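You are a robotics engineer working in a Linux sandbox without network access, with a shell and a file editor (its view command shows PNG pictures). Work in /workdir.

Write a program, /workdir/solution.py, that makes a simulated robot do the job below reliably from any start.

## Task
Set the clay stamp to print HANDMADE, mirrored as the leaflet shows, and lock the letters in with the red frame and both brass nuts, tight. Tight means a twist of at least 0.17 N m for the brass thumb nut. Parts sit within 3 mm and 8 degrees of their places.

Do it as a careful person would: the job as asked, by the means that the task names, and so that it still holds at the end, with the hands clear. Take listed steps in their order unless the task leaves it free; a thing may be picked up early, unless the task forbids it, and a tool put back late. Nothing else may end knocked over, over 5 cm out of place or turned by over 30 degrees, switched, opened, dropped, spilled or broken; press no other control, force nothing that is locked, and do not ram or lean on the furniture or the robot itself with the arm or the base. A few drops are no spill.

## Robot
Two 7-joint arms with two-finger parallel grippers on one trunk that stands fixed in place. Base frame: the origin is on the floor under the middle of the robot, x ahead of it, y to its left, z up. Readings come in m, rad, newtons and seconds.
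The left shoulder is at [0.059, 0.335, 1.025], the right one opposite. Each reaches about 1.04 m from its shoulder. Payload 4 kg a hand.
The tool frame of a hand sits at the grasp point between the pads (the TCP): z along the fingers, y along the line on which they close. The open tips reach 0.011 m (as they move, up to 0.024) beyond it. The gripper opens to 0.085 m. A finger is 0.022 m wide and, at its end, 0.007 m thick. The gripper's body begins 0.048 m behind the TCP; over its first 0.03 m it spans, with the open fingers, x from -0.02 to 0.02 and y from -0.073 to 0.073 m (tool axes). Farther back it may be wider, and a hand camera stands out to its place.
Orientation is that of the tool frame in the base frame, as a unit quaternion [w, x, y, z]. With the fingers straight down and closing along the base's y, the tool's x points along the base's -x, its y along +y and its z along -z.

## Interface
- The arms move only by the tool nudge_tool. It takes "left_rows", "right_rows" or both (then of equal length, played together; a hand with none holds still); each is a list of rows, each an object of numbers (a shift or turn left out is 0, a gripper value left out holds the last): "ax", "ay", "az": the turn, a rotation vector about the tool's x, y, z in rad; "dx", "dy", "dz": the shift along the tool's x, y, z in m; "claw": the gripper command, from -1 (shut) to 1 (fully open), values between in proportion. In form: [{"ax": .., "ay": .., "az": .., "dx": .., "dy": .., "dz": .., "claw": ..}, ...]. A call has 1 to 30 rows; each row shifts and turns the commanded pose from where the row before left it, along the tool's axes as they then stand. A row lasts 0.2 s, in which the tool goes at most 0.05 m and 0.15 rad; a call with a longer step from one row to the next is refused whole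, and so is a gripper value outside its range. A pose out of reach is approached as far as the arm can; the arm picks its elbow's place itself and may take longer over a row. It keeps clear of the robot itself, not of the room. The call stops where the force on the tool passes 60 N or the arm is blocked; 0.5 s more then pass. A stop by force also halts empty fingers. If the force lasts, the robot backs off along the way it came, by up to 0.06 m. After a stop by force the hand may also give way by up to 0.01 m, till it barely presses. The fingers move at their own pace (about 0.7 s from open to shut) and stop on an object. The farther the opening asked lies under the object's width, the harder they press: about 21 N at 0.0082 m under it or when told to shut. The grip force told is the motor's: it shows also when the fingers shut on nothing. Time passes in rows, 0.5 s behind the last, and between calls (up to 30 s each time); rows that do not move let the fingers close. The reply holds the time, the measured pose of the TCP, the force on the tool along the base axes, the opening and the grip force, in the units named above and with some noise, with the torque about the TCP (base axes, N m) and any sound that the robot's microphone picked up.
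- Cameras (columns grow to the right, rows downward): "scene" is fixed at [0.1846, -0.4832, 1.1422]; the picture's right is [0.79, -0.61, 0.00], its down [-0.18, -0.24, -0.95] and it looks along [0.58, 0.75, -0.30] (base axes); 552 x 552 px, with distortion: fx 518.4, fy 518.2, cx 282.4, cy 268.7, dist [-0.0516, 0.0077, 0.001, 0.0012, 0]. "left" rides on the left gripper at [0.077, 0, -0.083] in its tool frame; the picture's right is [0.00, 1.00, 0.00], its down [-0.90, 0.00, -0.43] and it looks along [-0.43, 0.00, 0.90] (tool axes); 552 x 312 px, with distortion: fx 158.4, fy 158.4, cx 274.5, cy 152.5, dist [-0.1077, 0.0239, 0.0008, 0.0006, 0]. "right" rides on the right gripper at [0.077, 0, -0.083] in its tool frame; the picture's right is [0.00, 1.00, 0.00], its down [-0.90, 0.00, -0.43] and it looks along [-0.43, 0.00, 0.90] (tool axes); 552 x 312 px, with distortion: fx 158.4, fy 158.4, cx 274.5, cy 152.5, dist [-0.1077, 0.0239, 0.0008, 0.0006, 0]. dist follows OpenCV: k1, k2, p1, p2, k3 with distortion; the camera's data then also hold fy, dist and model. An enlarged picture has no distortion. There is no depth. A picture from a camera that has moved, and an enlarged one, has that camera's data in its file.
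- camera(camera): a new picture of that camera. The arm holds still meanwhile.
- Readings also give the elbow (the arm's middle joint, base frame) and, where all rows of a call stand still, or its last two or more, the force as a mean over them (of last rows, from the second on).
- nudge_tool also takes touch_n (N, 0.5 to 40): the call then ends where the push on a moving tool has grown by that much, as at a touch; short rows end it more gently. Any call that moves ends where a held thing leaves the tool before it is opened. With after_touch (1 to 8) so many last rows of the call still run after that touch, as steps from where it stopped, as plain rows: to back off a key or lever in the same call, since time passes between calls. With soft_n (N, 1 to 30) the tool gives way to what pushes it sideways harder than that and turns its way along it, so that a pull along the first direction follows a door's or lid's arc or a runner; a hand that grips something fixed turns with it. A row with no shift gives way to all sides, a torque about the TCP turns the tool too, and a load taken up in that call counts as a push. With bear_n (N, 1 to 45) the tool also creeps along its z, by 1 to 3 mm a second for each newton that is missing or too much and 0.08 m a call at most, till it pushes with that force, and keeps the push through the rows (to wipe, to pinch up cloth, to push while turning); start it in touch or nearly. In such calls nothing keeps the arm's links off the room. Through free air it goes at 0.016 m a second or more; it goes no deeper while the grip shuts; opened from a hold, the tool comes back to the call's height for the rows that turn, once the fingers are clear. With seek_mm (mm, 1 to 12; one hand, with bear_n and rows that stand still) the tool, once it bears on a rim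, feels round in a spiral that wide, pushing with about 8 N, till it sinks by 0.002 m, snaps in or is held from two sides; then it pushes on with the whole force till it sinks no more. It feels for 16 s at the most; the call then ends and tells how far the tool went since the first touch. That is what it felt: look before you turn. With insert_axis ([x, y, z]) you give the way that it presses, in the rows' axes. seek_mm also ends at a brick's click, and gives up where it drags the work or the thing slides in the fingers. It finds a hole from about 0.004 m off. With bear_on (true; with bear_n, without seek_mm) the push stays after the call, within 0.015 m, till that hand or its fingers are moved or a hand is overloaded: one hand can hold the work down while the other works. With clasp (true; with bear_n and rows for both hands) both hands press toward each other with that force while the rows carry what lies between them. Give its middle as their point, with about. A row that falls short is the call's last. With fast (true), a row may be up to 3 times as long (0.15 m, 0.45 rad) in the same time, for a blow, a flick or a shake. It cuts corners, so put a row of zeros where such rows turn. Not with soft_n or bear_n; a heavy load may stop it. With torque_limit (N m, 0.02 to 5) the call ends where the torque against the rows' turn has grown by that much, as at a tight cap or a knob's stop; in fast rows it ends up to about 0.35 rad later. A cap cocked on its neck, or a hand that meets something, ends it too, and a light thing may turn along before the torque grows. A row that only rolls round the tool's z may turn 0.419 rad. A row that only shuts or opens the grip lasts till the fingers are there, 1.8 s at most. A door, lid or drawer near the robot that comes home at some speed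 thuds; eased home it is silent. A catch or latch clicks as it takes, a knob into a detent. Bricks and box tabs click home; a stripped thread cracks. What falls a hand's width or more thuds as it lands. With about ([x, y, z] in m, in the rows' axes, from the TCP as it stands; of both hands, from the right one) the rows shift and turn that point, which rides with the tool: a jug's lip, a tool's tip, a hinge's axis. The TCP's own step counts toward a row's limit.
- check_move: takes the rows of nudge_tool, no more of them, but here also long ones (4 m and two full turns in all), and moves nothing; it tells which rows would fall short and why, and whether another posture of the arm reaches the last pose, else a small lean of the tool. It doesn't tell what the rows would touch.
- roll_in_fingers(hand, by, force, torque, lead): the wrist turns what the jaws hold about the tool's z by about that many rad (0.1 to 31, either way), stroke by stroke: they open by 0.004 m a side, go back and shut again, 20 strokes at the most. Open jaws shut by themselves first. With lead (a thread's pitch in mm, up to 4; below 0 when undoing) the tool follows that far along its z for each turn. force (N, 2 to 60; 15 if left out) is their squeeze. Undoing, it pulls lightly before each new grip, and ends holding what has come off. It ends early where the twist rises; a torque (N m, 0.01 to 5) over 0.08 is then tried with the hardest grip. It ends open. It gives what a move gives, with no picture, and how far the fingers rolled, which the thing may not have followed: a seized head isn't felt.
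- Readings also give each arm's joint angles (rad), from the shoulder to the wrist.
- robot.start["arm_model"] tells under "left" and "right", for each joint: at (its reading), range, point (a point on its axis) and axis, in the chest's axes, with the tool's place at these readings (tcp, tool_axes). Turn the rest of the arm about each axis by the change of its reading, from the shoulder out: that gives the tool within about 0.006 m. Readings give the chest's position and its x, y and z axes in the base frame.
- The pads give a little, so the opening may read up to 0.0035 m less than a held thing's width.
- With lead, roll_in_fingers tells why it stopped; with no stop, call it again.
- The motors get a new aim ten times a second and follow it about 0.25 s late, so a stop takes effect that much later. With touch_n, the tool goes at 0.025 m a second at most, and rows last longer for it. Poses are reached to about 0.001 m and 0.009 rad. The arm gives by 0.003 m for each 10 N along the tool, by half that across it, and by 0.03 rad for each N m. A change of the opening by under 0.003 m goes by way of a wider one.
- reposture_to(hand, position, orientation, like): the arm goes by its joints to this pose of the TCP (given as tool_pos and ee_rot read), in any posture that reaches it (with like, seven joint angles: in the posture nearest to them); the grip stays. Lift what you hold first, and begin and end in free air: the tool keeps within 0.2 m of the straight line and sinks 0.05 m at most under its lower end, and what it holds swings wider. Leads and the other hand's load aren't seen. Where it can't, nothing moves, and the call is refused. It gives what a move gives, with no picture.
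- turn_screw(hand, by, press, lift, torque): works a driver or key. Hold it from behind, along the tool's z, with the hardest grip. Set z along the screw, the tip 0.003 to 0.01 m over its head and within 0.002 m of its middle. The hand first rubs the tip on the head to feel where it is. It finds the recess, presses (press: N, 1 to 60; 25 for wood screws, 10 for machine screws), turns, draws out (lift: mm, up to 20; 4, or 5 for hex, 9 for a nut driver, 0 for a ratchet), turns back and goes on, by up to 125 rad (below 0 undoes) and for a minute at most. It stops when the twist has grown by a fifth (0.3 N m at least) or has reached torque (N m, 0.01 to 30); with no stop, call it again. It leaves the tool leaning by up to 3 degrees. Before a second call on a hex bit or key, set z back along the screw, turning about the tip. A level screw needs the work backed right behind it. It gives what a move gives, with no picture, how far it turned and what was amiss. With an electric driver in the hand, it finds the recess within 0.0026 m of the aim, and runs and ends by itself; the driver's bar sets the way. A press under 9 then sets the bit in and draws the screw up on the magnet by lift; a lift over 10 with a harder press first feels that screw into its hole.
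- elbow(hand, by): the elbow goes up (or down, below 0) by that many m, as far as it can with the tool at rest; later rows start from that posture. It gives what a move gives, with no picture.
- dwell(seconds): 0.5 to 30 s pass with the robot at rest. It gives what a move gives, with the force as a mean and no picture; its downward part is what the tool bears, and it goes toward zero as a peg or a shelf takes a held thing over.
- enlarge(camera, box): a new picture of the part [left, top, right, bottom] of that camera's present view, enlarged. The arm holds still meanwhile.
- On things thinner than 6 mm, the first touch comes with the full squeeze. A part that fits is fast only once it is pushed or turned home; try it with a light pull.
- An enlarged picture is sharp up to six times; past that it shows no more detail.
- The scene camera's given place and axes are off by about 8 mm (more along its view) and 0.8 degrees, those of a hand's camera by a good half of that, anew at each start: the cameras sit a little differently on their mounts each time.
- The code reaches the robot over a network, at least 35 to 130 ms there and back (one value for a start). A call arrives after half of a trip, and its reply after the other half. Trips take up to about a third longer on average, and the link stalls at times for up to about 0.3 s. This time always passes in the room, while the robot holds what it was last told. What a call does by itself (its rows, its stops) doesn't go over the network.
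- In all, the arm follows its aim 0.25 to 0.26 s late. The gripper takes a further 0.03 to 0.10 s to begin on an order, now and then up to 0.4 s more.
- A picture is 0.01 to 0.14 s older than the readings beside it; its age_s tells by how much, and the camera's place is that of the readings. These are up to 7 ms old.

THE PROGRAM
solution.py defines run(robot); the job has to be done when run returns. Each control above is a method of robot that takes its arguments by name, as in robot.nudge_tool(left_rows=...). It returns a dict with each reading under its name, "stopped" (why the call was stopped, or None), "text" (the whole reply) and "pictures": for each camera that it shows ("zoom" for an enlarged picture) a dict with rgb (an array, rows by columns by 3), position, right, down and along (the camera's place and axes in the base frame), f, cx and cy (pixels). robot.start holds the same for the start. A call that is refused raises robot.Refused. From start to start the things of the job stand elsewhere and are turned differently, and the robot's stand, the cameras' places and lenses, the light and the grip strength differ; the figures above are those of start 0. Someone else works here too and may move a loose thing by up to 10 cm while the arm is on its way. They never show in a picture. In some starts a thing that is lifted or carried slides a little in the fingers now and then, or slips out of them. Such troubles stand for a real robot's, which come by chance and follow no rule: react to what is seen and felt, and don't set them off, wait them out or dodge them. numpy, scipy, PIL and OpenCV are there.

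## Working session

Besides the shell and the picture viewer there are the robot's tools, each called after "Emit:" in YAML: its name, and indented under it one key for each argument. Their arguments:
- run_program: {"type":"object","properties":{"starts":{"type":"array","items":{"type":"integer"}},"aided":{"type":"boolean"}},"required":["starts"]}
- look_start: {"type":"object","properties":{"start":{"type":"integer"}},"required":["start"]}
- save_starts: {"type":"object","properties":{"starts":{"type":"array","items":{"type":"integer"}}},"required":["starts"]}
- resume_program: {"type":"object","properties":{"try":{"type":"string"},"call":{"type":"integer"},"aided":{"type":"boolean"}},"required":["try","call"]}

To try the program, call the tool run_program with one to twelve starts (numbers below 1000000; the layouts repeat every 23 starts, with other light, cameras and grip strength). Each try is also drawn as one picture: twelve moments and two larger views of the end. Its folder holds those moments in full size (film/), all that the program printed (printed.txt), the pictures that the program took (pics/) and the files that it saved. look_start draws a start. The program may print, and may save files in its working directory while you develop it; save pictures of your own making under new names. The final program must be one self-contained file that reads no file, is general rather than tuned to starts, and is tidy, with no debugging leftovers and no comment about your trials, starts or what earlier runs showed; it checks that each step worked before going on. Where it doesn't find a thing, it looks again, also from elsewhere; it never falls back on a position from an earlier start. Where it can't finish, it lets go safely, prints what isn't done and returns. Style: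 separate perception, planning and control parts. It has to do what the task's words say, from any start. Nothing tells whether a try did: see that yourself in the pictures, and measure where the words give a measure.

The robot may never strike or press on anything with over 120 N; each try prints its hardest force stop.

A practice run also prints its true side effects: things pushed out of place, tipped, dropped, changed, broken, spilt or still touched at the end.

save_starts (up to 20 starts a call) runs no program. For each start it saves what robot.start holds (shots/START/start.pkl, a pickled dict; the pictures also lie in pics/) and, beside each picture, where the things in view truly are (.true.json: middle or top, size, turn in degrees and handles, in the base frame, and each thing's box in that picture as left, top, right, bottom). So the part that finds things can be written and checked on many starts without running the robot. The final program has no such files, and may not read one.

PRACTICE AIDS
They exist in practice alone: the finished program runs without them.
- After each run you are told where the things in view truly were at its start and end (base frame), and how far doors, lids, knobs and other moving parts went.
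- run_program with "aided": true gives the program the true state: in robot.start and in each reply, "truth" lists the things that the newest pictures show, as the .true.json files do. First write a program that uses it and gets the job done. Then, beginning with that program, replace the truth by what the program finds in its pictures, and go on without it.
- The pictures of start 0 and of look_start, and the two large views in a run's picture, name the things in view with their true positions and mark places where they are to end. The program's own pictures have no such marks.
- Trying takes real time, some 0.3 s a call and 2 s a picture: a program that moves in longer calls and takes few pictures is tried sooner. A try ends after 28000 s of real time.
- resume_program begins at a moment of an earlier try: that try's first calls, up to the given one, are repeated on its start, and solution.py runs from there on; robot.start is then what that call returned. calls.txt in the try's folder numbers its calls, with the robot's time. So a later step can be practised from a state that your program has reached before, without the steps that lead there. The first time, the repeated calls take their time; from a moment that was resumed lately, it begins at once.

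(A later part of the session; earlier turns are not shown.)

```bash
cd /workdir && cat src/c_planning.py
```

```text
# ---------------------------------------------------------------- planning

class Scene:
    """What is known of the things on the table."""

    def __init__(self):
        self.table = TABLE_HEIGHT
        self.tray = self.holder = self.frame = None
        self.blocks, self.nuts, self.failed_tips = [], [], []
        self.block_count = len(WORD)
        self.filled, self.nuts_on = 0, set()
        self.frame_on = False

    def floor_at(self, point):
        framed = HOLDER_SIZE[2] + self.frame_on * FRAME_SIZE[2]
        for part, size, height in ((self.tray, TRAY_SIZE, TRAY_FLOOR), (self.holder, HOLDER_SIZE, framed)):
            if part is not None and (np.abs(apply(inverse(part), point)[:2]) < size[:2] / 2).all():
                return self.table + height
        return self.table

    def pocket(self, index):
        return self.holder @ pocket_pose(index)

    def set_blocks(self):
        return [self.pocket(index) for index in range(self.filled)]

    def lacks_blocks(self):
        """Whether fewer blocks are known to stand upright than before, or than the word needs."""
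        letters = [block.letter for block in self.blocks] + list(WORD[:self.filled])
        self.block_count = max(self.block_count, len(letters))
        return len(letters) < self.block_count or any(letters.count(letter) < WORD.count(letter) for letter in WORD)

    def strays(self):
        """The loose blocks on the holder or close beside it."""
        near = HOLDER_SIZE[:2] / 2 + 0.02
        return [b for b in self.blocks if (np.abs(place_of(inverse(self.holder) @ b.pose)[:2]) < near).all()]

    def frame_seat(self):
        return self.holder @ pose([0, 0, HOLDER_SIZE[2]])

    def nut_seat(self, side):
        return self.frame @ pose([side * STUD_OFFSET, 0, FRAME_SIZE[2]])

    def note_block(self, block):
        self.forget_block(block)
        self.blocks.append(block)

    def forget_block(self, block):
        self.blocks = [b for b in self.blocks if flat_distance(place_of(b.pose), place_of(block.pose)) > 12 * MM]

    def obstacles(self, apart_from=None):
        """Things as (pose of the underside, size), leaving out the one at the given pose."""
        things = [(pose(), [4, 4, self.table])]
        for p in [block.pose for block in self.blocks] + self.set_blocks():
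            things += [(p, [BLOCK_WIDTH, BODY_DEPTH, BLOCK_HEIGHT]), (p, [BLOCK_WIDTH, FOOT_DEPTH, FOOT_HEIGHT])]
        things += [(nut, [2 * NUT_RADIUS, 2 * NUT_RADIUS, NUT_HEIGHT]) for nut in self.nuts]
        if self.frame is not None:
            things.append((self.frame, FRAME_SIZE))
        if self.holder is not None:
            things.append((self.holder, HOLDER_SIZE))
            things += [(self.holder @ pose([side * STUD_OFFSET, 0, 0]), [2 * STUD_RADIUS] * 2 + [STUD_TOP])
                       for side in (-1, 1)]
        if self.tray is not None:
            things.append((self.tray, [*TRAY_SIZE[:2], TRAY_FLOOR]))
            for side in (-1, 1):
                things.append((self.tray @ pose([side * (TRAY_SIZE[0] - RIM_WIDTH) / 2, 0, 0]), [RIM_WIDTH, *TRAY_SIZE[1:]]))
                things.append((self.tray @ pose([0, side * (TRAY_SIZE[1] - RIM_WIDTH) / 2, 0]), [TRAY_SIZE[0], RIM_WIDTH, TRAY_SIZE[2]]))
        if apart_from is not None:
            things = [(p, size) for p, size in things if flat_distance(place_of(p), place_of(apart_from)) > 4 * MM]
        return [(p, np.array(size)) for p, size in things]


@lru_cache(None)
def gripper_points(opening):
    """Points on the fingers, the gripper's body and its camera, in the tip's frame."""
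    points = [*slab_points(pose([0.075, 0, -0.093]), [0.05, 0.05], 0.008), *slab_points(pose([0, 0, -0.1]), [0.076, 0.09], 0.008)]
    for back, thickness, half_width in np.array([(0, 7.5, 11), (4, 7.5, 11), (8, 8, 11), (14, 12, 11), (20, 14, 11),
                                                 (27, 14, 11), (34, 26, 14), (42, 32, 19), (52, 42, 20), (72, 58, 20)]) * MM:
        for out in np.linspace(0, thickness, int(thickness / (4 * MM)) + 2):
            for x in np.linspace(-half_width, half_width, 7):
                points += [(x, side * (opening / 2 + out), -back) for side in (-1, 1)]
    return np.array(points)


def clearance(points, obstacles):
    """How far the points, coming down from above, stay from the obstacles."""
    least = np.inf
    for p, size in obstacles:
        local = apply(inverse(p), points)
        outside = np.c_[np.abs(local[:, :2]) - size[:2] / 2, local[:, 2] - size[2]]
        least = min(least, (np.linalg.norm(np.maximum(outside, 0), axis=1) + np.minimum(outside.max(1), 0)).min())
    return least


def slab_points(p, size, spacing=5 * MM):
    x, y = (np.linspace(-s / 2, s / 2, int(s / spacing) + 2) for s in size[:2])
    return apply(p, np.stack(np.broadcast_arrays(x[None], y[:, None], 0.0), -1).reshape(-1, 3))


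Grasp = namedtuple("Grasp", "tip opening width")
Strokes = namedtuple("Strokes", "lean start end")


class Planner:
    """Chooses grasps and postures that the arm reaches and that clear the things about."""

    LEANS = np.array([25.5, 20, 30, 15, 35, 10, 40, 5, 0]) * DEG
    LEAST_LEAN, MOST_LEAN = -35 * DEG, 55 * DEG

    def __init__(self, scene, shoulder):
        self.scene, self.shoulder = scene, shoulder

    def reaches(self, tip, rise=0.035):
        wrists = [apply(tip, [0, 0, -WRIST_BEHIND_TIP]) + height * UP for height in (0, rise)]
        within = all(np.linalg.norm(wrist - self.shoulder) < WRIST_REACH for wrist in wrists)
        return within and AZIMUTH_RANGE[0] <= Posture.of(tip).azimuth <= AZIMUTH_RANGE[1]

    def room(self, grasp, target):
        """How far the gripper stays from other things; a grasp like one that has failed has no room."""
        if any(alike(grasp.tip, tip, 8 * MM, 12 * DEG) for tip in self.scene.failed_tips):
            return 0.0
        return clearance(apply(grasp.tip, gripper_points(grasp.opening)), self.scene.obstacles(target))

    @staticmethod
    def block_grasp(block, quarter, lean, play):
        """Above the foot, and set back so that the pads miss the neighbour in the holder."""
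        width = BLOCK_WIDTH if quarter % 2 else BODY_DEPTH
        back = FINGER_HALF_WIDTH * np.cos(lean) - 8.7 * MM
        height = FOOT_HEIGHT + 3 * MM + FINGER_HALF_WIDTH * np.sin(lean)
        turned = block @ level_pose([0, 0, 0], quarter * np.pi / 2)
        return Grasp(turned @ Posture(0, lean).at([-back, 0, height]), width + 2 * play, width)

    def grasp_for_pocket(self, block, index):
        """A grasp with which the block can go straight into its pocket, if there is one."""
        goal = self.scene.pocket(index)
        for play in (6 * MM, 3 * MM):
            for lean in self.LEANS:
                grasp = self.block_grasp(block, 0, lean, play)
                if self.reaches(grasp.tip) and self.reaches(goal @ inverse(block) @ grasp.tip) \
                        and self.room(grasp, block) > 2 * MM:
                    return grasp
        return None

    def grasp_to_move(self, block, goal):
        """The roomiest grasp with which the block can be stood down at the goal."""
        grasps = [self.block_grasp(block, quarter, lean, play)
                  for play in (6 * MM, 3 * MM) for lean in (10 * DEG, 0, 20 * DEG, 30 * DEG, 40 * DEG) for quarter in range(4)]
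        grasps = [g for g in grasps if self.reaches(g.tip) and self.reaches(goal @ inverse(block) @ g.tip)]
        return max(grasps, key=lambda g: min(self.room(g, block), 3 * MM), default=None)

    def free_spots(self, near):
        """Places on the tray, turned like the holder; those with the most room all round come first."""
        spots = slab_points(self.scene.tray @ pose([0, 0, TRAY_FLOOR]), TRAY_SIZE - 0.06, 0.012)
        others = [place_of(p) for p in [b.pose for b in self.scene.blocks] + self.scene.nuts]
        room = [min([flat_distance(spot, other) for other in others] + [0.05]) for spot in spots]
        order = np.argsort(0.02 * np.linalg.norm(spots - near, axis=1) - room)
        return [level_pose(spot, yaw_of(self.scene.holder)) for spot in spots[order]]

    def manages(self, grasp, part):
        """Whether a grasp is in reach and has room. A strong lean is only possible across the arm,
        and the wrist must not swing so far to the left that the elbow meets the wall."""
        azimuth, lean, _ = Posture.of(grasp.tip)
        easy = -6 * DEG < lean < 36 * DEG or abs(np.sin(azimuth - self.bearing(place_of(grasp.tip)))) > 0.85
        inside = apply(grasp.tip, [0, 0, -WRIST_BEHIND_TIP])[1] < WRIST_LIMIT
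        return easy and inside and self.reaches(grasp.tip, rise=0.05) and self.room(grasp, part) > MM

    @staticmethod
    def tip_on(solid, part, grip, axes, final_lean):
        """The tip's pose in a part's frame with which the pads cover most of it and yet clear the
        floor, now and when it is put down at the final lean."""
        tips = place_of(grip.pose) + np.array(list(product(range(-12, 13), [0], range(-4, 11)))) @ axes.T * MM
        fingers = gripper_points(grip.width + 10 * MM)
        final = pose(rotation=Posture(0, final_lean).rotation() @ axes.T)
        clear = tips[:, 2] + (fingers[fingers[:, 2] > -0.028] @ axes[2]).min() > grip.above
        for p, gap in ((part, 1.3 * MM), (final, -0.5 * MM)):
            clear &= apply(p, tips)[:, 2] + (fingers @ axes.T @ p[2, :3]).min() > solid.lowest(p) + gap
        spine = (solid.spine - tips[:, None]) @ axes
        inside = np.minimum(FINGER_HALF_WIDTH - np.abs(spine[..., 0]), -spine[..., 2])
        cover = clear * np.clip(inside, 0, 4 * MM).mean(1)
        return pose(tips[cover.argmax()], axes) if cover.max() > 0.8 * MM else None

    def resting_place(self, solid, part, grasp, lean):
        """A pose on the tray in which a part can be put down with the hand at the lean.

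        Unless it comes to stand upright, it is laid so that it can be tipped further from there."""
        held = inverse(grasp.tip) @ part
        for spot in map(place_of, self.free_spots(place_of(part))[:120:3]):
            for azimuth in np.array([-90, 90, -65, -115, 65, 115, 0]) * DEG + self.bearing(spot):
                goal = pose(spot) @ solid.resting(Posture(azimuth, lean).rotation() @ held[:3, :3])
                tips = [raised(goal @ inverse(held), 2 * MM)]
                if goal[2, 2] < 0.5:
                    onward = np.arctan2(-goal[1, 2], -goal[0, 2]) if goal[2, 2] > -0.7 else azimuth
                    tips.append(Posture(onward, self.MOST_LEAN).at(spot + 0.011 * UP))
                if all(self.manages(grasp._replace(tip=tip), goal) for tip in tips):
                    return goal
        return None

    def squared(self, solid, part, grip, skew):
        """A part's pose as the pads will hold it: turned by the skew, level across the grip if it
        nearly is, and on the floor if it nearly is."""
        across, middle = (part @ grip.pose)[:3, 1], apply(part, solid.middle)
        levelling = np.cross(across, unit(across * [1, 1, 0])) if abs(across[2]) < 0.2 else np.zeros(3)
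        part = pose(middle, turn(z=skew) @ turn(*levelling)) @ pose(-middle) @ part
        sunk = self.scene.floor_at(middle) - solid.lowest(part)
        return raised(part, sunk if abs(sunk) < 3 * MM else 0)

    def tipping(self, solid, fallen):
        """A grasp on a fallen part, the part's pose in it, and the pose to put it down in: upright if
        one turn of the hand can do that, else on its side or upside down. None if there is no room."""
        options = []
        for grip, skew in product(solid.grips, (0, 20 * DEG, -20 * DEG)):
            part = self.squared(solid, fallen, grip, skew)
            ahead, across, up = (part @ grip.pose)[2, :3]
            tilt = np.arctan2(-ahead, up)
            for rest, lean in product(np.array([0, -90, 90, 180]) * DEG, np.linspace(self.LEAST_LEAN, self.MOST_LEAN, 10)):
                wanted = lean + wrap(tilt - rest)
                final = np.clip(wanted, self.LEAST_LEAN, self.MOST_LEAN)
                if abs(across) < 0.6 and abs(wanted - final) < 17 * DEG:
                    axes = grip.pose[:3, :3] @ Posture(0, lean + tilt).rotation()
                    still_off = tilt_of(Posture(0, wanted).rotation() @ axes.T) + abs(across) + abs(wanted - final)
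                    strain = max(abs(lean - 10 * DEG), abs(final - 10 * DEG))
                    plays = [5.5 * MM] if skew else [5 * MM, 2.5 * MM]
                    options.append((3 * still_off + strain + 30 * abs(skew), part, grip, axes, final, plays))
        for _, part, grip, axes, final, plays in sorted(options, key=lambda option: option[0]):
            tip = self.tip_on(solid, part, grip, axes, final)
            for play in plays if tip is not None else ():
                grasp = Grasp(part @ tip, grip.width + 2 * play, grip.width)
                if self.manages(grasp, part) and (goal := self.resting_place(solid, part, grasp, final)) is not None:
                    return grasp, part, goal
        return None

    def frame_grasp(self, frame):
        """A level grasp across the frame's middle with which it can go onto the holder, if there is one."""
        under = min(frame[2, 3] - self.scene.floor_at(place_of(frame)) - MM, 2.5 * MM)
        for lean in np.arange(0, 26, 2.5) * DEG:
            for way in (frame, frame @ level_pose([0, 0, 0], np.pi)):
                height = FINGER_HALF_WIDTH * np.sin(lean) - under
                grasp = Grasp(way @ Posture(0, lean).at([0, 0, height]), FRAME_SIZE[1] + 10 * MM, FRAME_SIZE[1])
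                placed = self.scene.frame_seat() @ inverse(way) @ grasp.tip
                if self.reaches(grasp.tip) and self.reaches(placed, rise=0.05) and self.room(grasp, frame) > 0.5 * MM:
                    return grasp, way
        return None, frame

    def rail_grasp(self, frame, goal):
        """The least tilted grasp on one of the frame's rails with which it can be laid at the goal."""
        rail, middle = (FRAME_SIZE[1] - WINDOW_SIZE[1]) / 2, (FRAME_SIZE[1] + WINDOW_SIZE[1]) / 4
        ways = (frame, frame @ level_pose([0, 0, 0], np.pi))
        choices = product(np.array([0, 20, 35]) * DEG, (0, 0.035, -0.035), np.arange(0, 46, 1.5) * DEG, ways, (1, -1), (1, -1))
        for lean, along, roll, way, side, inward in choices:
            place = [along, -side * middle, FRAME_SIZE[2] / 2 + FINGER_HALF_WIDTH * np.sin(lean)]
            tip = way @ Posture(0, lean, inward * side * roll).at(place) @ pose([0, 0, 3.5 * MM])
            lift = max(self.scene.table + 0.8 * MM - apply(tip, gripper_points(20 * MM))[:, 2].min(), 0)
            grasp = Grasp(raised(tip, lift), 20 * MM, rail * np.cos(roll) + FRAME_SIZE[2] * np.sin(roll))
            reached = self.reaches(grasp.tip) and self.reaches(goal @ inverse(way) @ grasp.tip)
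            if lift < 3.7 * MM and reached and self.room(grasp, frame) > 0.7 * MM:
                return grasp, way
        return None, frame

    def free_lane(self):
        """Where the frame can lie across the tray's rims, within easy reach."""
        tray = self.scene.tray
        taller = [(p, size) for p, size in self.scene.obstacles(self.scene.frame)
                  if p[2, 3] + size[2] > tray[2, 3] + TRAY_SIZE[2] + 0.5 * MM]
        lanes = [tray @ level_pose([along, -45 * MM, TRAY_SIZE[2]], np.pi / 2) for along in np.arange(-90, 91, 10) * MM]

        def merit(lane):
            ends = clearance(slab_points(lane, FRAME_SIZE), taller)
            middle = clearance(slab_points(lane, [0.04, 0.09]), taller)
            return min(ends, 0.01) + min(middle, 0.02) + 0.01 * lane[1, 3]

        return max(lanes, key=merit)

    @staticmethod
    def nut_tip(nut, azimuth, lean):
        """The tip's pose with the pads on the nut's rim, their lower corners just above its underside."""
        height = 1.5 * MM + FINGER_HALF_WIDTH * np.sin(lean)
        return level_pose(place_of(nut), azimuth) @ Posture(0, lean).at([7 * MM * np.sin(lean), 0, height])

    def nut_grasp(self, nut, seat):
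        """A grasp on a loose nut with which it can be set on its stud, if there is one."""
        away = self.bearing(place_of(nut))
        for lean in (25 * DEG, 35 * DEG, 45 * DEG):
            for aside in np.array([0, -20, 20, -40, 40, -60, 60, -90, 90]) * DEG:
                grasp = Grasp(self.nut_tip(nut, away + aside, lean), 2 * NUT_RADIUS + 14 * MM, 2 * NUT_RADIUS)
                placed = self.nut_tip(seat, self.bearing(place_of(seat)), lean)
                if self.reaches(grasp.tip) and self.reaches(placed) and self.room(grasp, nut) > 1.3 * MM:
                    return grasp
        return None

    def strokes(self, seat):
        """The least lean with which a nut can be given a good turn, and the azimuths between which."""
        away, steps = self.bearing(place_of(seat)), np.arange(5, 200, 5) * DEG
        for lean in np.arange(0, 46, 5) * DEG:
            def room(way):
                reached = [self.reaches(self.nut_tip(seat, away + way * step, lean), rise=0.012) for step in steps]
                return steps[0] * (reached + [False]).index(False)
            if room(1) + room(-1) >= 105 * DEG:
                return Strokes(lean, away + room(1), away - room(-1))
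        raise Trouble("the stud is out of reach")

    def bearing(self, point):
        return np.arctan2(*(point - self.shoulder)[1::-1])

    @staticmethod
    def step_back(posture, height):
        """Where the camera has to be, from straight above a place, to see it past a thing in the fingers."""
        return turn(z=posture.azimuth) @ [-height * np.tan(max(posture.lean - CAMERA_TILT, 0)), 0, 0]

    def viewpoint(self, point, height, camera, postures):
        """A tip pose that puts the camera straight above the point."""
        for posture in postures:
            tip = posture.at(point + height * UP - posture.rotation() @ place_of(camera))
            if self.reaches(tip, rise=0):
                return tip
        raise Trouble("the camera cannot get over the place")
```

```bash
cd /workdir && cat src/d_control.py
```

```text
# ---------------------------------------------------------------- control: the arm and its camera

class Hand:
    """Moves one hand about its tip, always starting from the measured pose."""

    ROW_STEP, ROW_TURN, ROWS_PER_CALL, ROWS_PER_LEG, HOP = 0.04, 0.13, 30, 5, 2.5 * MM

    def __init__(self, robot, side):
        self.robot, self.side = robot, side
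        self.reading = robot.start
        self.shoulder = np.array(robot.start["chest position"]) + SHOULDER_ON_CHEST @ np.array(robot.start["chest axes"])

    def value(self, name):
        return np.array(self.reading[f"{self.side}_{name}"], dtype=float)

    @property
    def tip(self):
        w, x, y, z = self.value("ee_rot")
        axes = Rotation.from_quat([x, y, z, w]).as_matrix()
        return pose(self.value("tool_pos") + TIP_BEYOND_TCP * axes[:, 2], axes)

    @property
    def position(self):
        return place_of(self.tip)

    @property
    def opening(self):
        return float(self.value("gripper_width"))

    def twist(self, axis):
        """The torque on the hand about an upright axis."""
        return (self.value("wrist_torque") + np.cross(self.value("tool_pos") - axis, self.value("ft_force")))[2]

    def call(self, control, **arguments):
        try:
            self.reading = control(**arguments)
        except self.robot.Refused as refusal:
            raise Trouble(f"the robot refused a move ({refusal})")

    def send(self, rows, **limits):
        """Plays the rows; tells whether they were cut short."""
        for first in range(0, len(rows), self.ROWS_PER_CALL):
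            part = {f"{self.side}_rows": rows[first:first + self.ROWS_PER_CALL]}
            self.call(self.robot.nudge_tool, **part, **limits)
            if self.reading["stopped"]:
                return True
        return False

    @staticmethod
    def rows_along(path):
        rows = []
        to_tcp = pose([0, 0, -TIP_BEYOND_TCP])
        for before, after in zip(path, path[1:]):
            step = inverse(before @ to_tcp) @ after @ to_tcp
            numbers = np.r_[place_of(step), rotation_vector(step[:3, :3])]
            rows.append(dict(zip(("dx", "dy", "dz", "ax", "ay", "az"), map(float, numbers))))
        return rows

    def line(self, goal, step):
        start = self.tip
        angles = np.array(Posture.of(start))
        change, shift = np.array(Posture.of(goal)) - angles, place_of(goal) - place_of(start)
        swing = np.hypot(abs(change[0]) + 0.5 * abs(change[1]) * abs(np.sin(angles[2])), np.linalg.norm(change[1:]))
        count = int(np.ceil(max(np.linalg.norm(shift) / step, swing / self.ROW_TURN, 1)))
        return [Posture(*(angles + t * change)).at(place_of(start) + t * shift) for t in np.linspace(0, 1, count + 1)]

    def move(self, goal, opening=None, step=ROW_STEP, rest=0, **limits):
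        """Takes the tip straight to a pose; tells whether the move was cut short."""
        rows = self.rows_along(self.line(goal, step))
        if opening is not None:
            rows[0]["claw"] = self.claw(opening)
        return self.send(rows + [{"dx": 0.0}] * rest, **limits)

    def go_home(self):
        """Brings the arm into a posture from which every joint has room to turn either way."""
        self.move(at_height(self.tip, max(self.position[2], HOME_PLACE[2] - 0.1)))
        self.move(pose(HOME_PLACE, self.tip[:3, :3]))
        tcp = Posture(-np.pi / 2).at(HOME_PLACE) @ pose([0, 0, -TIP_BEYOND_TCP])
        x, y, z, w = map(float, Rotation.from_matrix(tcp[:3, :3]).as_quat())
        self.call(self.robot.reposture_to, hand=self.side, position=place_of(tcp).tolist(),
                  orientation=[w, x, y, z], like=list(HOME_JOINTS))
        print("home", self.value("joint angles"), self.reading["time_s"], self.reading["stopped"])  # DEV

    def tuck_elbow(self):
        """Raises an elbow that has swung out toward the wall or in toward the trunk."""
        elbow, wrist = self.value("elbow"), apply(self.tip, [0, 0, -WRIST_BEHIND_TIP])
        inward = np.cross(wrist - self.shoulder, UP)
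        if elbow[1] > ELBOW_LIMIT or (elbow - self.shoulder) @ inward > ELBOW_SWING * np.linalg.norm(inward):
            self.call(self.robot.elbow, hand=self.side, by=0.2)
            print("   tuck", elbow, self.value("elbow"), self.reading["time_s"], self.reading["stopped"])  # DEV

    def drawn_in(self, tip):
        """The pose, shifted level toward the shoulder if the wrist would be out of reach."""
        x, y, z = apply(tip, [0, 0, -WRIST_BEHIND_TIP]) - self.shoulder
        excess = max(1 - np.sqrt(WRIST_REACH ** 2 - z ** 2) / np.hypot(x, y), 0)
        return pose([-excess * x, -excess * y, 0]) @ tip

    def fly(self, goal, opening=None, step=ROW_STEP, rest=0):
        """Takes the tip to a pose through free air, in legs with an eye on the elbow."""
        path = [self.drawn_in(tip) for tip in self.line(goal, step)]
        legs = int(np.ceil((len(path) - 1) / self.ROWS_PER_LEG))
        for leg in range(1, legs + 1):
            self.tuck_elbow()
            aim = path[leg * (len(path) - 1) // legs]
            if self.move(aim, opening, step, rest * (leg == legs)):
                raise Trouble(f"a move was cut short ({self.reading['stopped']})")
            if not alike(aim, self.tip, 0.02, 0.1):
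                raise Trouble("the arm fell short of a pose")

    def shift(self, offset, step=ROW_STEP, **limits):
        """Adds a shift to the commanded pose; tells whether the move was cut short."""
        count = int(np.ceil(max(np.linalg.norm(offset) / step, 1)))
        dx, dy, dz = map(float, self.tip[:3, :3].T @ offset / count)
        return self.send([{"dx": dx, "dy": dy, "dz": dz}] * count, **limits)

    def settle(self, goal, sideways=0.6 * MM, upward=0.8 * MM, angles=(0.015, 0.015, 0.015), tries=16):
        """Corrects the pose until it is measured to be right; tells whether it is.

        The joints move in steps and ignore tiny commands, so each correction includes a small hop."""
        for attempt in range(tries + 1):
            now = self.tip
            offset = place_of(goal) - place_of(now)
            twist = rotation_vector(goal[:3, :3] @ now[:3, :3].T)
            miss = max(np.hypot(*offset[:2]) / sideways, abs(offset[2]) / upward, *np.abs(twist) / angles)
            if miss < 1 + max(2 * attempt / tries - 1, 0):
                return True
            if attempt == tries or np.linalg.norm(offset) > 0.03 or np.linalg.norm(twist) > 0.1:
                return False
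            gain = max(0.8 / (1 + 0.5 * attempt), 0.35)
            aim = pose(place_of(now) + gain * offset, turn(*(gain * twist)) @ now[:3, :3])
            if self.send(self.rows_along([now, raised(aim, self.HOP), aim])):
                return False

    def lower(self, height, step=2 * MM, touch=3):
        """Goes down until the tip is at the height or something is touched; tells which."""
        return self.shift((height - self.position[2]) * UP, step=step, touch_n=touch)

    def press(self, force, **options):
        """Presses straight down; with seek_mm it feels round in a spiral for a way in."""
        down = [float(v) for v in self.tip[:3, :3].T @ -UP]
        self.send([{"dx": 0.0}] * 3, bear_n=force, insert_axis=down, **options)
        print("  press", options, str(self.reading["stopped"])[29:75], self.reading.get("the left tool went since the first touch"), self.position[2].round(4), self.value("ft_force"))  # DEV

    def feel_in(self, height, slack):
        """Works the load down into its seat, where the tip is at the height; tells whether it got there."""
        self.lower(height - 4 * MM)
        for options in ({}, {"seek_mm": 1.5}, {"seek_mm": 3}):
            if self.position[2] > height + slack:
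                self.press(5, **options)
        print("  felt", round(1e3 * (self.position[2] - height), 1))  # DEV
        return height - 3.3 * MM < self.position[2] < height + slack

    def rise_to(self, height):
        if self.position[2] < height:
            self.shift((height - self.position[2]) * UP, step=0.012)

    def swing(self, axis, angle, lead=0.0, step=ROW_TURN, **limits):
        """Turns the hand about an upright axis, rising by the lead for each turn; tells whether it was cut short."""
        start, count = self.tip, int(np.ceil(abs(angle) / step))
        path = [level_pose(axis + lead * part / (2 * np.pi) * UP, part) @ pose(-axis) @ start
                for part in np.linspace(0, angle, count + 1)]
        return self.send(self.rows_along(path), **limits)

    @staticmethod
    def claw(opening):
        return float(np.clip(2 * opening / FULL_OPENING - 1, -1, 1))

    def open(self, opening):
        self.send([{"claw": self.claw(opening)}])

    def shut(self):
        self.send([{"claw": -1.0}])
        return self.opening


class Camera:
    """Takes enlarged pictures with the hand's camera."""

    def __init__(self, robot, hand):
        self.robot, self.hand = robot, hand
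        self.lens = robot.start["pictures"][hand.side]
        self.mounts = [inverse(hand.tip) @ told_pose(self.lens)]
        self.mount_error, self.white = np.eye(4), None

    @property
    def told_mount(self):
        mean = np.mean(self.mounts, axis=0)
        return pose(place_of(mean), Rotation.from_matrix(mean[:3, :3]).as_matrix())

    @property
    def mount(self):
        return self.told_mount @ self.mount_error

    def tip_at(self, view):
        return view.told @ inverse(self.told_mount)

    def snap(self, points, margin=0.0):
        """A picture enlarged to the points and a margin round them."""
        local = apply(inverse(self.hand.tip @ self.mount), np.atleast_2d(points))
        local = np.concatenate([local + margin * np.array(side) for side in ((1, 0, 0), (-1, 0, 0), (0, 1, 0), (0, -1, 0))])
        lens = self.lens
        flat = np.clip(local[:, :2] / np.maximum(local[:, 2:], 0.02), -1.6, 1.6)
        square = (flat ** 2).sum(1, keepdims=True)
        pixels = flat * (1 + lens["dist"][0] * square + lens["dist"][1] * square ** 2) * lens["f"] + [lens["cx"], lens["cy"]]
        size = np.array(lens["rgb"].shape[1::-1])
        half = size / 2 * np.clip((np.ptp(pixels, axis=0) / size).max(), 1 / 6, 0.8)
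        middle = np.clip((pixels.min(0) + pixels.max(0)) / 2, half, size - half)
        box = [int(round(edge)) for edge in np.r_[middle - half, middle + half]]
        picture = self.robot.enlarge(camera=self.hand.side, box=box)["pictures"]["zoom"]
        self.mounts.append(inverse(self.hand.tip) @ told_pose(picture))
        if self.white is None:
            self.white = white_of(picture)
        return View(picture, gripper_boxes(self.hand.tip, self.hand.opening), self.mount_error, self.white)
```

```bash
cd /workdir && cat src/f_job.py; cat dev/hook.py
```

```text
# ---------------------------------------------------------------- control: the job

def travel(hand, goal, safe_height, **options):
    """Goes to a pose without sweeping low over the table."""
    if flat_distance(hand.position, place_of(goal)) > 5 * MM:
        if hand.position[2] < safe_height - 3 * MM:
            hand.fly(at_height(hand.tip, safe_height), step=0.015)
        if goal[2, 3] < safe_height - 3 * MM:
            hand.fly(at_height(goal, safe_height), **options)
    hand.fly(goal, **options)


STOP_AT_TROUBLE = False  # DEV
Load = namedtuple("Load", "model freedom hold width origin")


class Job:
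    ATTEMPTS, CARRY_STEP, NUT_PLAY = 7, 0.02, 5.5 * MM

    def __init__(self, robot):
        self.robot = robot
        self.hand = Hand(robot, "left")
        self.camera = Camera(robot, self.hand)
        self.scene = Scene()
        self.planner = Planner(self.scene, self.hand.shoulder)
        self.lookout = Lookout(self.hand, self.camera, self.scene, self.planner)
        self.load = None

    @property
    def safe_height(self):
        return self.scene.table + TRAVEL_HEIGHT

    def prepare(self, again):
        if not again:
            Hand(self.robot, "right").move(Posture(-np.pi).at(PARKING_PLACE))
            self.hand.go_home()
        self.lookout.survey()
        print("mount", (1e3 * np.r_[place_of(self.camera.mount_error), rotation_vector(self.camera.mount_error[:3, :3])]).round(1), "table", round(self.scene.table, 4), "".join(b.letter for b in self.scene.blocks))  # DEV

    # -- picking up and putting down

    def grip(self, grasp):
        hand = self.hand
        before = grasp.tip @ pose([0, 0, -0.012]) if abs(Posture.of(grasp.tip).roll) > 3 * DEG else raised(grasp.tip, 0.012)
        travel(hand, at_height(before, self.safe_height), self.safe_height, opening=grasp.opening)
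        if hand.move(before, step=5 * MM, touch_n=4) or hand.move(grasp.tip, step=4 * MM, touch_n=4):
            self.scene.failed_tips.append(grasp.tip)
            raise Trouble("the fingers met something on the way down")
        hand.settle(grasp.tip, 0.8 * MM, 0.7 * MM, tries=6)
        if abs(hand.shut() - grasp.width) > 3 * MM:
            self.scene.failed_tips.append(grasp.tip)
            hand.open(grasp.opening)
            raise Trouble("the fingers did not close on the part")

    def pick(self, grasp, model, target, freedom=UNTURNED):
        """Grips the thing at the target pose and measures how it sits in the fingers."""
        hand = self.hand
        self.grip(grasp)
        squared = wrap(Posture.of(hand.tip).azimuth - yaw_of(target), np.pi / 2)
        guess = inverse(hand.tip) @ target @ level_pose([0, 0, 0], squared)
        guess[1, 3] = (inverse(grasp.tip) @ target)[1, 3]
        self.load = Load(model, freedom, guess, hand.opening, target)
        self.check_hold(4 * MM)

    def check_grip(self):
        if abs(self.hand.opening - self.load.width) > 3 * MM:
            raise Trouble("the part has slipped out")

    def check_hold(self, tolerance):
        """Makes sure that the load still sits about where it was gripped, and notes just where."""
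        self.check_grip()
        load = self.load
        fit = self.lookout.measure_held(load.model, load.hold, load.freedom)
        print("  slide", (1e3 * place_of(inverse(load.hold) @ fit.pose)).round(2), round(1e3 * yaw_of(inverse(load.hold) @ fit.pose), 1), round(fit.agreement, 2), self.hand.opening)  # DEV
        if fit.agreement < 0.35 or np.linalg.norm(place_of(fit.pose) - place_of(load.hold)) > tolerance:
            raise Trouble("the part has slid in the fingers")
        if load.freedom is UNTURNED:
            fit.pose[1, 3] = load.hold[1, 3]
        self.load = load._replace(hold=fit.pose)

    def tip_for(self, goal):
        return goal @ inverse(self.load.hold)

    def release(self, play=3.5 * MM):
        hand = self.hand
        hand.open(self.load.width + 2 * play)
        self.load = None
        hand.rise_to(self.safe_height)

    def carry(self, goal, **options):
        travel(self.hand, goal, self.safe_height, step=self.CARRY_STEP, **options)
        self.check_grip()

    def stand_down(self, goal, play=6 * MM):
        tip = self.tip_for(goal)
        self.carry(at_height(tip, self.safe_height))
        self.hand.lower(tip[2, 3] - 8 * MM, step=3 * MM)
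        self.release(play)

    def hover(self, tip):
        """Goes over a pose with the fingers nearly upright all the way, as the wrist cannot swing round at a strong lean."""
        self.hand.rise_to(self.safe_height)
        for p in (self.hand.tip, tip):
            upright = Posture(Posture.of(p).azimuth, 10 * DEG).at(place_of(p))
            self.hand.fly(at_height(upright, self.safe_height), step=self.CARRY_STEP)

    def tip_up(self, solid, fallen):
        """Takes a fallen part to a free spot on the tray, turning it toward upright, or else
        takes away the block that is in the way. Returns where the part now lies."""
        plan = self.planner.tipping(solid, fallen)
        if plan is None:
            self.make_room(apply(fallen, solid.middle))
            return apply(fallen, solid.middle)
        grasp, part, goal = plan
        print("  tip_up", np.degrees(Posture.of(grasp.tip)).round(), grasp.opening, np.degrees(Posture.of(goal @ inverse(part) @ grasp.tip)).round(), place_of(goal), round(tilt_of(goal) / DEG))  # DEV
        self.hover(grasp.tip)
        self.grip(grasp)
        self.load = Load(None, None, inverse(grasp.tip) @ part, self.hand.opening, part)
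        self.hover(self.tip_for(goal))
        self.stand_down(goal, (grasp.opening - grasp.width) / 2)
        self.hover(self.hand.tip)
        return apply(goal, solid.middle)

    def make_room(self, place):
        blocks = sorted(self.scene.blocks, key=lambda block: flat_distance(place_of(block.pose), place))
        if not blocks or flat_distance(place_of(blocks[0].pose), place) > 0.06:
            raise Trouble("there is no way to grip the fallen part")
        if seen := self.lookout.inspect_block(blocks[0]):
            self.set_aside(self.lookout.readable(seen))

    def touch_down(self, rest):
        """Rests the load for a moment at a pose, to feel how far it has slid down in the fingers."""
        hand, tip = self.hand, self.tip_for(rest)
        self.carry(at_height(tip, self.safe_height))
        if hand.move(raised(tip, 10 * MM), step=5 * MM, touch_n=4):
            raise Trouble("the part met something on the way down")
        touched = hand.lower(tip[2, 3] - 5 * MM, step=1.5 * MM)
        self.check_grip()
        if not touched:
            return False
        print("  touch", round(1e3 * (hand.position[2] - tip[2, 3]), 1))  # DEV
        self.load = self.load._replace(hold=inverse(hand.tip) @ at_height(hand.tip @ self.load.hold, rest[2, 3]))
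        return True

    def insert(self, mouth, depth, beside):
        """Sinks the load from the mouth of its seat by the depth; tells whether it went in."""
        hand = self.hand
        if not self.touch_down(mouth @ pose(beside)):
            return False
        hand.shift(6 * MM * UP, step=3 * MM)
        self.check_hold(3 * MM)
        level = self.tip_for(mouth)
        hand.move(raised(level, 6 * MM), step=5 * MM)
        hand.settle(raised(level, 6 * MM), 0.45 * MM, MM, tries=5)
        seated = hand.feel_in(level[2, 3] - depth, 2 * MM)
        self.check_grip()
        return seated

    # -- the letters

    def set_aside(self, block):
        """Stands a block on a free spot of the tray, turned as it will be needed."""
        goal = self.planner.free_spots(place_of(block.pose))[0]
        grasp = self.planner.grasp_to_move(block.pose, goal)
        if not grasp:
            raise Trouble(f"there is no way to grip the letter {block.letter}")
        self.pick(grasp, glyph_model(block.letter), block.pose)
        self.scene.forget_block(block)
        self.stand_down(goal)
        self.scene.note_block(Block(block.letter, goal))

    def stand_up_blocks(self):
        near = (place_of(self.scene.tray) + place_of(self.scene.holder)) / 2
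        for _ in range(6):
            fallen = self.lookout.find_fallen_block(near)
            if fallen is None:
                return
            near = self.tip_up(block_solid(), fallen)
            self.lookout.survey_tray()

    def clear_holder(self):
        """Takes stray blocks off the holder."""
        for block in self.scene.strays():
            if seen := self.lookout.inspect_block(block):
                self.set_aside(self.lookout.readable(seen))

    def fetch_block(self, index):
        """Picks up the block for a pocket, first standing it elsewhere if it cannot be gripped as needed."""
        letter = WORD[index]
        for _ in range(3):
            block = self.lookout.find_block(letter)
            if grasp := self.planner.grasp_for_pocket(block.pose, index):
                self.pick(grasp, glyph_model(letter), block.pose)
                return self.scene.forget_block(block)
            self.set_aside(block)
        raise Trouble(f"there is no way to grip the letter {letter}")

    def look_at_pocket(self, index):
        hand, scene, lookout = self.hand, self.scene, self.lookout
        for _ in range(3):
            rim = raised(scene.pocket(index), POCKET_SIZE[2])
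            tip = at_height(self.tip_for(rim), self.safe_height)
            eye = place_of(tip @ self.camera.mount)
            over = place_of(rim) + self.planner.step_back(Posture.of(tip), eye[2] - rim[2, 3])
            self.carry(pose([*(over - eye)[:2], 0]) @ tip, rest=2)
            view = self.camera.snap(place_of(rim), 0.034)
            if lookout.measure_pocket(view, index, [block_box(hand.tip @ self.load.hold)]):
                return
            scene.holder, = lookout.search("holder", place_of(scene.holder), lookout.sight_holder)
        raise Trouble("the pocket could not be made out")

    def insert_block(self, index):
        for _ in range(3):
            self.look_at_pocket(index)
            if self.insert(raised(self.scene.pocket(index), POCKET_SIZE[2]), POCKET_SIZE[2], [-POCKET_PITCH / 2, 0, 0]):
                return self.release()
        raise Trouble("the block would not go into its pocket")

    def set_letter(self, index, again):
        if again:
            self.lookout.survey_blocks()
        if not (again and self.lookout.letter_sits(index)):
            self.stand_up_blocks()
            self.clear_holder()
            self.fetch_block(index)
            self.insert_block(index)
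            if not self.lookout.letter_sits(index):
                raise Trouble("the block does not sit in its pocket")
        self.scene.forget_block(Block(WORD[index], self.scene.pocket(index)))
        self.scene.filled = index + 1

    # -- the frame

    def fetch_frame(self):
        """Picks up the frame, first bringing it nearer if it cannot be gripped level where it is."""
        scene, lookout, planner = self.scene, self.lookout, self.planner
        for _ in range(3):
            frame = lookout.find_frame()
            if tilt_of(frame) < 1.5 * DEG:
                frame = level_pose(place_of(frame), yaw_of(frame))
            grasp, way = planner.frame_grasp(frame)
            if grasp:
                lookout.find_row()
                print("  grasp", np.degrees(Posture.of(grasp.tip)).round(1))  # DEV
                return self.pick(grasp, frame_model(), way, AT_ANY_HEIGHT)
            lane = planner.free_lane()
            grasp, way = planner.rail_grasp(frame, lane)
            if not grasp:
                break
            print("  rail", np.degrees(Posture.of(grasp.tip)).round(1), place_of(lane))  # DEV
            self.pick(grasp, frame_model(), way, AT_ANY_HEIGHT)
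            self.stand_down(lane, 3.5 * MM)
            scene.frame = lane
        raise Trouble("there is no way to grip the frame")

    def lay_frame(self):
        hand, seat = self.hand, self.scene.frame_seat()
        letters_top = BLOCK_HEIGHT - POCKET_SIZE[2]
        self.carry(at_height(self.tip_for(seat), self.safe_height))
        if hand.move(raised(self.tip_for(seat), letters_top + 7 * MM), step=4 * MM, touch_n=3, rest=2):
            raise Trouble("the frame met something on the way down")
        self.check_hold(6 * MM)
        seated = self.tip_for(seat)
        hand.move(raised(seated, letters_top + MM), step=4 * MM)
        ok = hand.settle(raised(seated, letters_top + MM), 0.3 * MM, MM, (0.01, 0.01, 0.002))
        print("  hover", ok, self.off(seat))  # DEV
        if not hand.feel_in(seated[2, 3], 7 * MM):
            raise Trouble("the frame would not go over the letters")
        self.release(5 * MM)

    def fit_frame(self, again):
        if not (again and self.lookout.frame_sits()):
            self.fetch_frame()
            self.lay_frame()
            if not self.lookout.frame_sits():
                raise Trouble("the frame does not lie on the holder")
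        self.scene.frame_on = True

    # -- the nuts

    def fetch_nut(self, seat):
        """Picks up a loose nut, first setting it right on the tray if it has fallen badly."""
        near = place_of(seat)
        for _ in range(5):
            nut = self.lookout.find_nut(near)
            if tilt_of(nut) < DEG and (grasp := self.planner.nut_grasp(nut, seat)):
                return self.pick(grasp, nut_model(), level_pose(place_of(nut), Posture.of(grasp.tip).azimuth))
            near = self.tip_up(nut_solid(), nut)
            self.scene.nuts.append(pose(near))
        raise Trouble("the nut could not be set upright")

    def start_nut(self, side):
        """Sets a loose nut on a stud and gives it a first turn."""
        hand, scene = self.hand, self.scene
        self.fetch_nut(scene.nut_seat(side))
        posture = Posture(self.planner.bearing(place_of(scene.nut_seat(side))), Posture.of(hand.tip).lean)
        for _ in range(3):
            self.lookout.find_stud(side, posture, self.load.hold)
            top = level_pose([*scene.nut_seat(side)[:2, 3], scene.table + STUD_TOP], posture.azimuth)
            if self.insert(top, NUT_LEAD_IN, [0, 7.5 * MM, 0]):
                hand.swing(place_of(hand.tip @ self.load.hold), -30 * DEG, THREAD_PITCH)
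                return self.release(self.NUT_PLAY)
        raise Trouble("the nut would not go onto its stud")

    def grip_nut(self, nut, strokes):
        """Takes a new grip on a nut, at the start of a stroke."""
        hand = self.hand
        hand.open(2 * (NUT_RADIUS + self.NUT_PLAY))
        hand.tuck_elbow()
        if hand.move(self.planner.nut_tip(nut, strokes.start, strokes.lean)) or abs(hand.shut() - 2 * NUT_RADIUS) > 3 * MM:
            raise Trouble("the fingers missed the nut")

    def tighten(self, axis, sweep):
        """Turns a snug nut in small steps, reading the twist after each; tells whether it is tight.

        A weak grip slips before the twist is ample; then the nut is turned on for a good while."""
        twists, step = [], 3 * DEG
        while len(twists) * step < min(sweep, 120 * DEG):
            self.hand.swing(axis, -step, THREAD_PITCH, step / 2)
            twists.append(self.hand.twist(axis))
            firm = [i for i, twist in enumerate(twists) if twist > TIGHT + 0.01]
            if len(firm) >= 3 and (twists[-1] > 1.6 * TIGHT or (len(twists) - firm[0]) * step > 45 * DEG):
                print("  twists", np.round(twists, 2), self.hand.value("grip_force"))  # DEV
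                return True
            if len(twists) * step > 35 * DEG and max(twists) < TIGHT / 2:
                break
        print("  twists NOT", np.round(twists, 2), self.hand.value("grip_force"))  # DEV
        return False

    def screw_down(self, nut, seat):
        """Turns a nut stroke by stroke until it is tight."""
        hand, strokes = self.hand, self.planner.strokes(seat)
        print("  strokes", np.degrees(strokes).round())  # DEV
        tip = self.planner.nut_tip(nut, strokes.start, strokes.lean)
        travel(hand, at_height(tip, self.safe_height), self.safe_height, opening=2 * (NUT_RADIUS + self.NUT_PLAY))
        if hand.move(tip, step=5 * MM, touch_n=4):
            raise Trouble("the fingers met something on the way down")
        sweep, snug = strokes.start - strokes.end, 0
        for _ in range(int(8 * 2 * np.pi / sweep) + 3):
            self.grip_nut(nut, strokes)
            resisted = hand.swing(place_of(nut), -sweep, THREAD_PITCH, torque_limit=0.1)
            turned = strokes.start - Posture.of(hand.tip).azimuth
            nut = at_height(nut, max(nut[2, 3] - turned / (2 * np.pi) * THREAD_PITCH, seat[2, 3]))
            if resisted:
                print("  resisted", _, round(turned / DEG), round(1e3 * (nut[2, 3] - seat[2, 3]), 1))  # DEV
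                self.grip_nut(nut, strokes)
                if self.tighten(place_of(nut), sweep):
                    hand.open(2 * (NUT_RADIUS + self.NUT_PLAY))
                    return hand.rise_to(self.safe_height)
                snug += 1
                if snug == 4:
                    break
        raise Trouble("the nut does not get tight")

    def fit_nut(self, side, again):
        scene, lookout = self.scene, self.lookout
        nut = None
        if again:
            scene.nuts = []
            lookout.survey_tray()
            nut = lookout.nut_on_stud(side)
        if nut is None:
            self.start_nut(side)
            nut = lookout.nut_on_stud(side)
        if nut is None:
            raise Trouble("the nut is not on its stud")
        scene.nuts_on.add(side)
        self.screw_down(nut, scene.nut_seat(side))
        nut = lookout.nut_on_stud(side)
        if nut is None or nut[2, 3] - scene.nut_seat(side)[2, 3] > 1.5 * MM:
            raise Trouble("the nut is not down on the frame")

    def off(self, goal):  # DEV
        d = inverse(goal) @ self.hand.tip @ self.load.hold  # DEV
        return (1e3 * np.r_[place_of(d), rotation_vector(d[:3, :3])]).round(1)  # DEV

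    # -- the whole job

    def let_go(self):
        """Gets the hand empty and clear, putting what it still holds back where it came from."""
        hand, load = self.hand, self.load
        if load and abs(hand.opening - load.width) < 3 * MM:
            hand.rise_to(self.safe_height)
            self.stand_down(load.origin, 3.5 * MM)
        self.load = None
        hand.open(hand.opening + 7 * MM)
        hand.rise_to(self.safe_height)

    def attempt(self, name, step, *arguments):
        self.scene.failed_tips = []
        for earlier in range(self.ATTEMPTS):
            try:
                if earlier:
                    self.let_go()
                    self.hand.go_home()
                step(*arguments, again=earlier > 0)
                print(f"{name}: done at {self.hand.reading['time_s']:.0f} s")
                return True
            except Trouble as trouble:
                print(f"{name}: {trouble}")
                if STOP_AT_TROUBLE: raise  # DEV
        return False

    def steps(self):
        letters = [(f"letter {index + 1} ({letter})", self.set_letter, index) for index, letter in enumerate(WORD)]
        nuts = [("left nut", self.fit_nut, -1), ("right nut", self.fit_nut, 1)]
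        return [("survey", self.prepare), *letters, ("frame", self.fit_frame), *nuts]

    def withdraw(self):
        try:
            self.let_go()
            self.hand.rise_to(self.safe_height + 0.12)
        except Trouble as trouble:
            print(f"withdrawing: {trouble}")


def run(robot):
    job = Job(robot)
    steps = job.steps()
    while steps and job.attempt(*steps[0]):
        steps.pop(0)
    job.withdraw()
    print("Not done: " + ", ".join(step[0] for step in steps) if steps else "The stamp is set and locked.")

import pickle as _pk, traceback as _tb, builtins as _bi, inspect as _ins
_LOG=open('log.txt','w'); _NOTE=[]
def print(*a,**k):
    _bi.print(*a,**k,file=_LOG); _LOG.flush()
    t=' '.join(map(str,a))
    if not t.startswith((' ','home','mount')) and 'done at' not in t: _NOTE.append(t[:150])
_SHOTS=[]; _snap=Camera.snap; _run=run; _JOB=[]; _ji=Job.__init__
def _snap2(self,*a,**k):
    rob=self.robot
    class W:
        def enlarge(s,**kw):
            r=rob.enlarge(**kw); s.r=r; return r
    self.robot=w=W()
    try: v=_snap(self,*a,**k)
    finally: self.robot=rob
    z=dict(w.r['pictures']['zoom']); z['rgb']=cv2.imencode('.png',z['rgb'])[1]
    tag=_ins.currentframe().f_back.f_code.co_name
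    _bi.print(f"   [{len(_SHOTS)} {tag} {self.hand.reading['time_s']}]",file=_LOG)
    _SHOTS.append(dict(z,tag=tag,tip=self.hand.tip,opening=self.hand.opening,t=self.hand.reading['time_s'],error=self.mount_error,white=self.white,truth=w.r.get('truth')))
    return v
Camera.snap=_snap2
def _ji2(self,robot): _ji(self,robot); _JOB.append(self)
Job.__init__=_ji2
_STATES=[]; _att=Job.attempt
def _state(self,name):
    _STATES.append((name,self.hand.reading['time_s'],_pk.dumps((self.scene.__dict__|{'blocks':[tuple(b) for b in self.scene.blocks]},self.camera.mounts,self.camera.mount_error,self.camera.white))))
def _att2(self,name,*a):
    _state(self,name); return _att(self,name,*a)
Job.attempt=_att2
_send=Hand.send; _EL=[0,0]
def _send2(self,rows,**k):
    r=_send(self,rows,**k)
    if self.side=='left': _EL.append(self.value('elbow')[1])
    return r
Hand.send=_send2
def _main(robot): _run(robot)
def run(robot):
    np.set_printoptions(suppress=True,linewidth=200)
    try: _main(robot)
    except Exception: print(_tb.format_exc()); _NOTE.append(_tb.format_exc()[-200:])
    if _JOB: _state(_JOB[0],'end')
    _pk.dump(_SHOTS,open('shots.pkl','wb')); _pk.dump(_STATES,open('states.pkl','wb'))
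    _bi.print(' | '.join(_NOTE[-8:]),'elbow',max(_EL[5:]+[0]))
```

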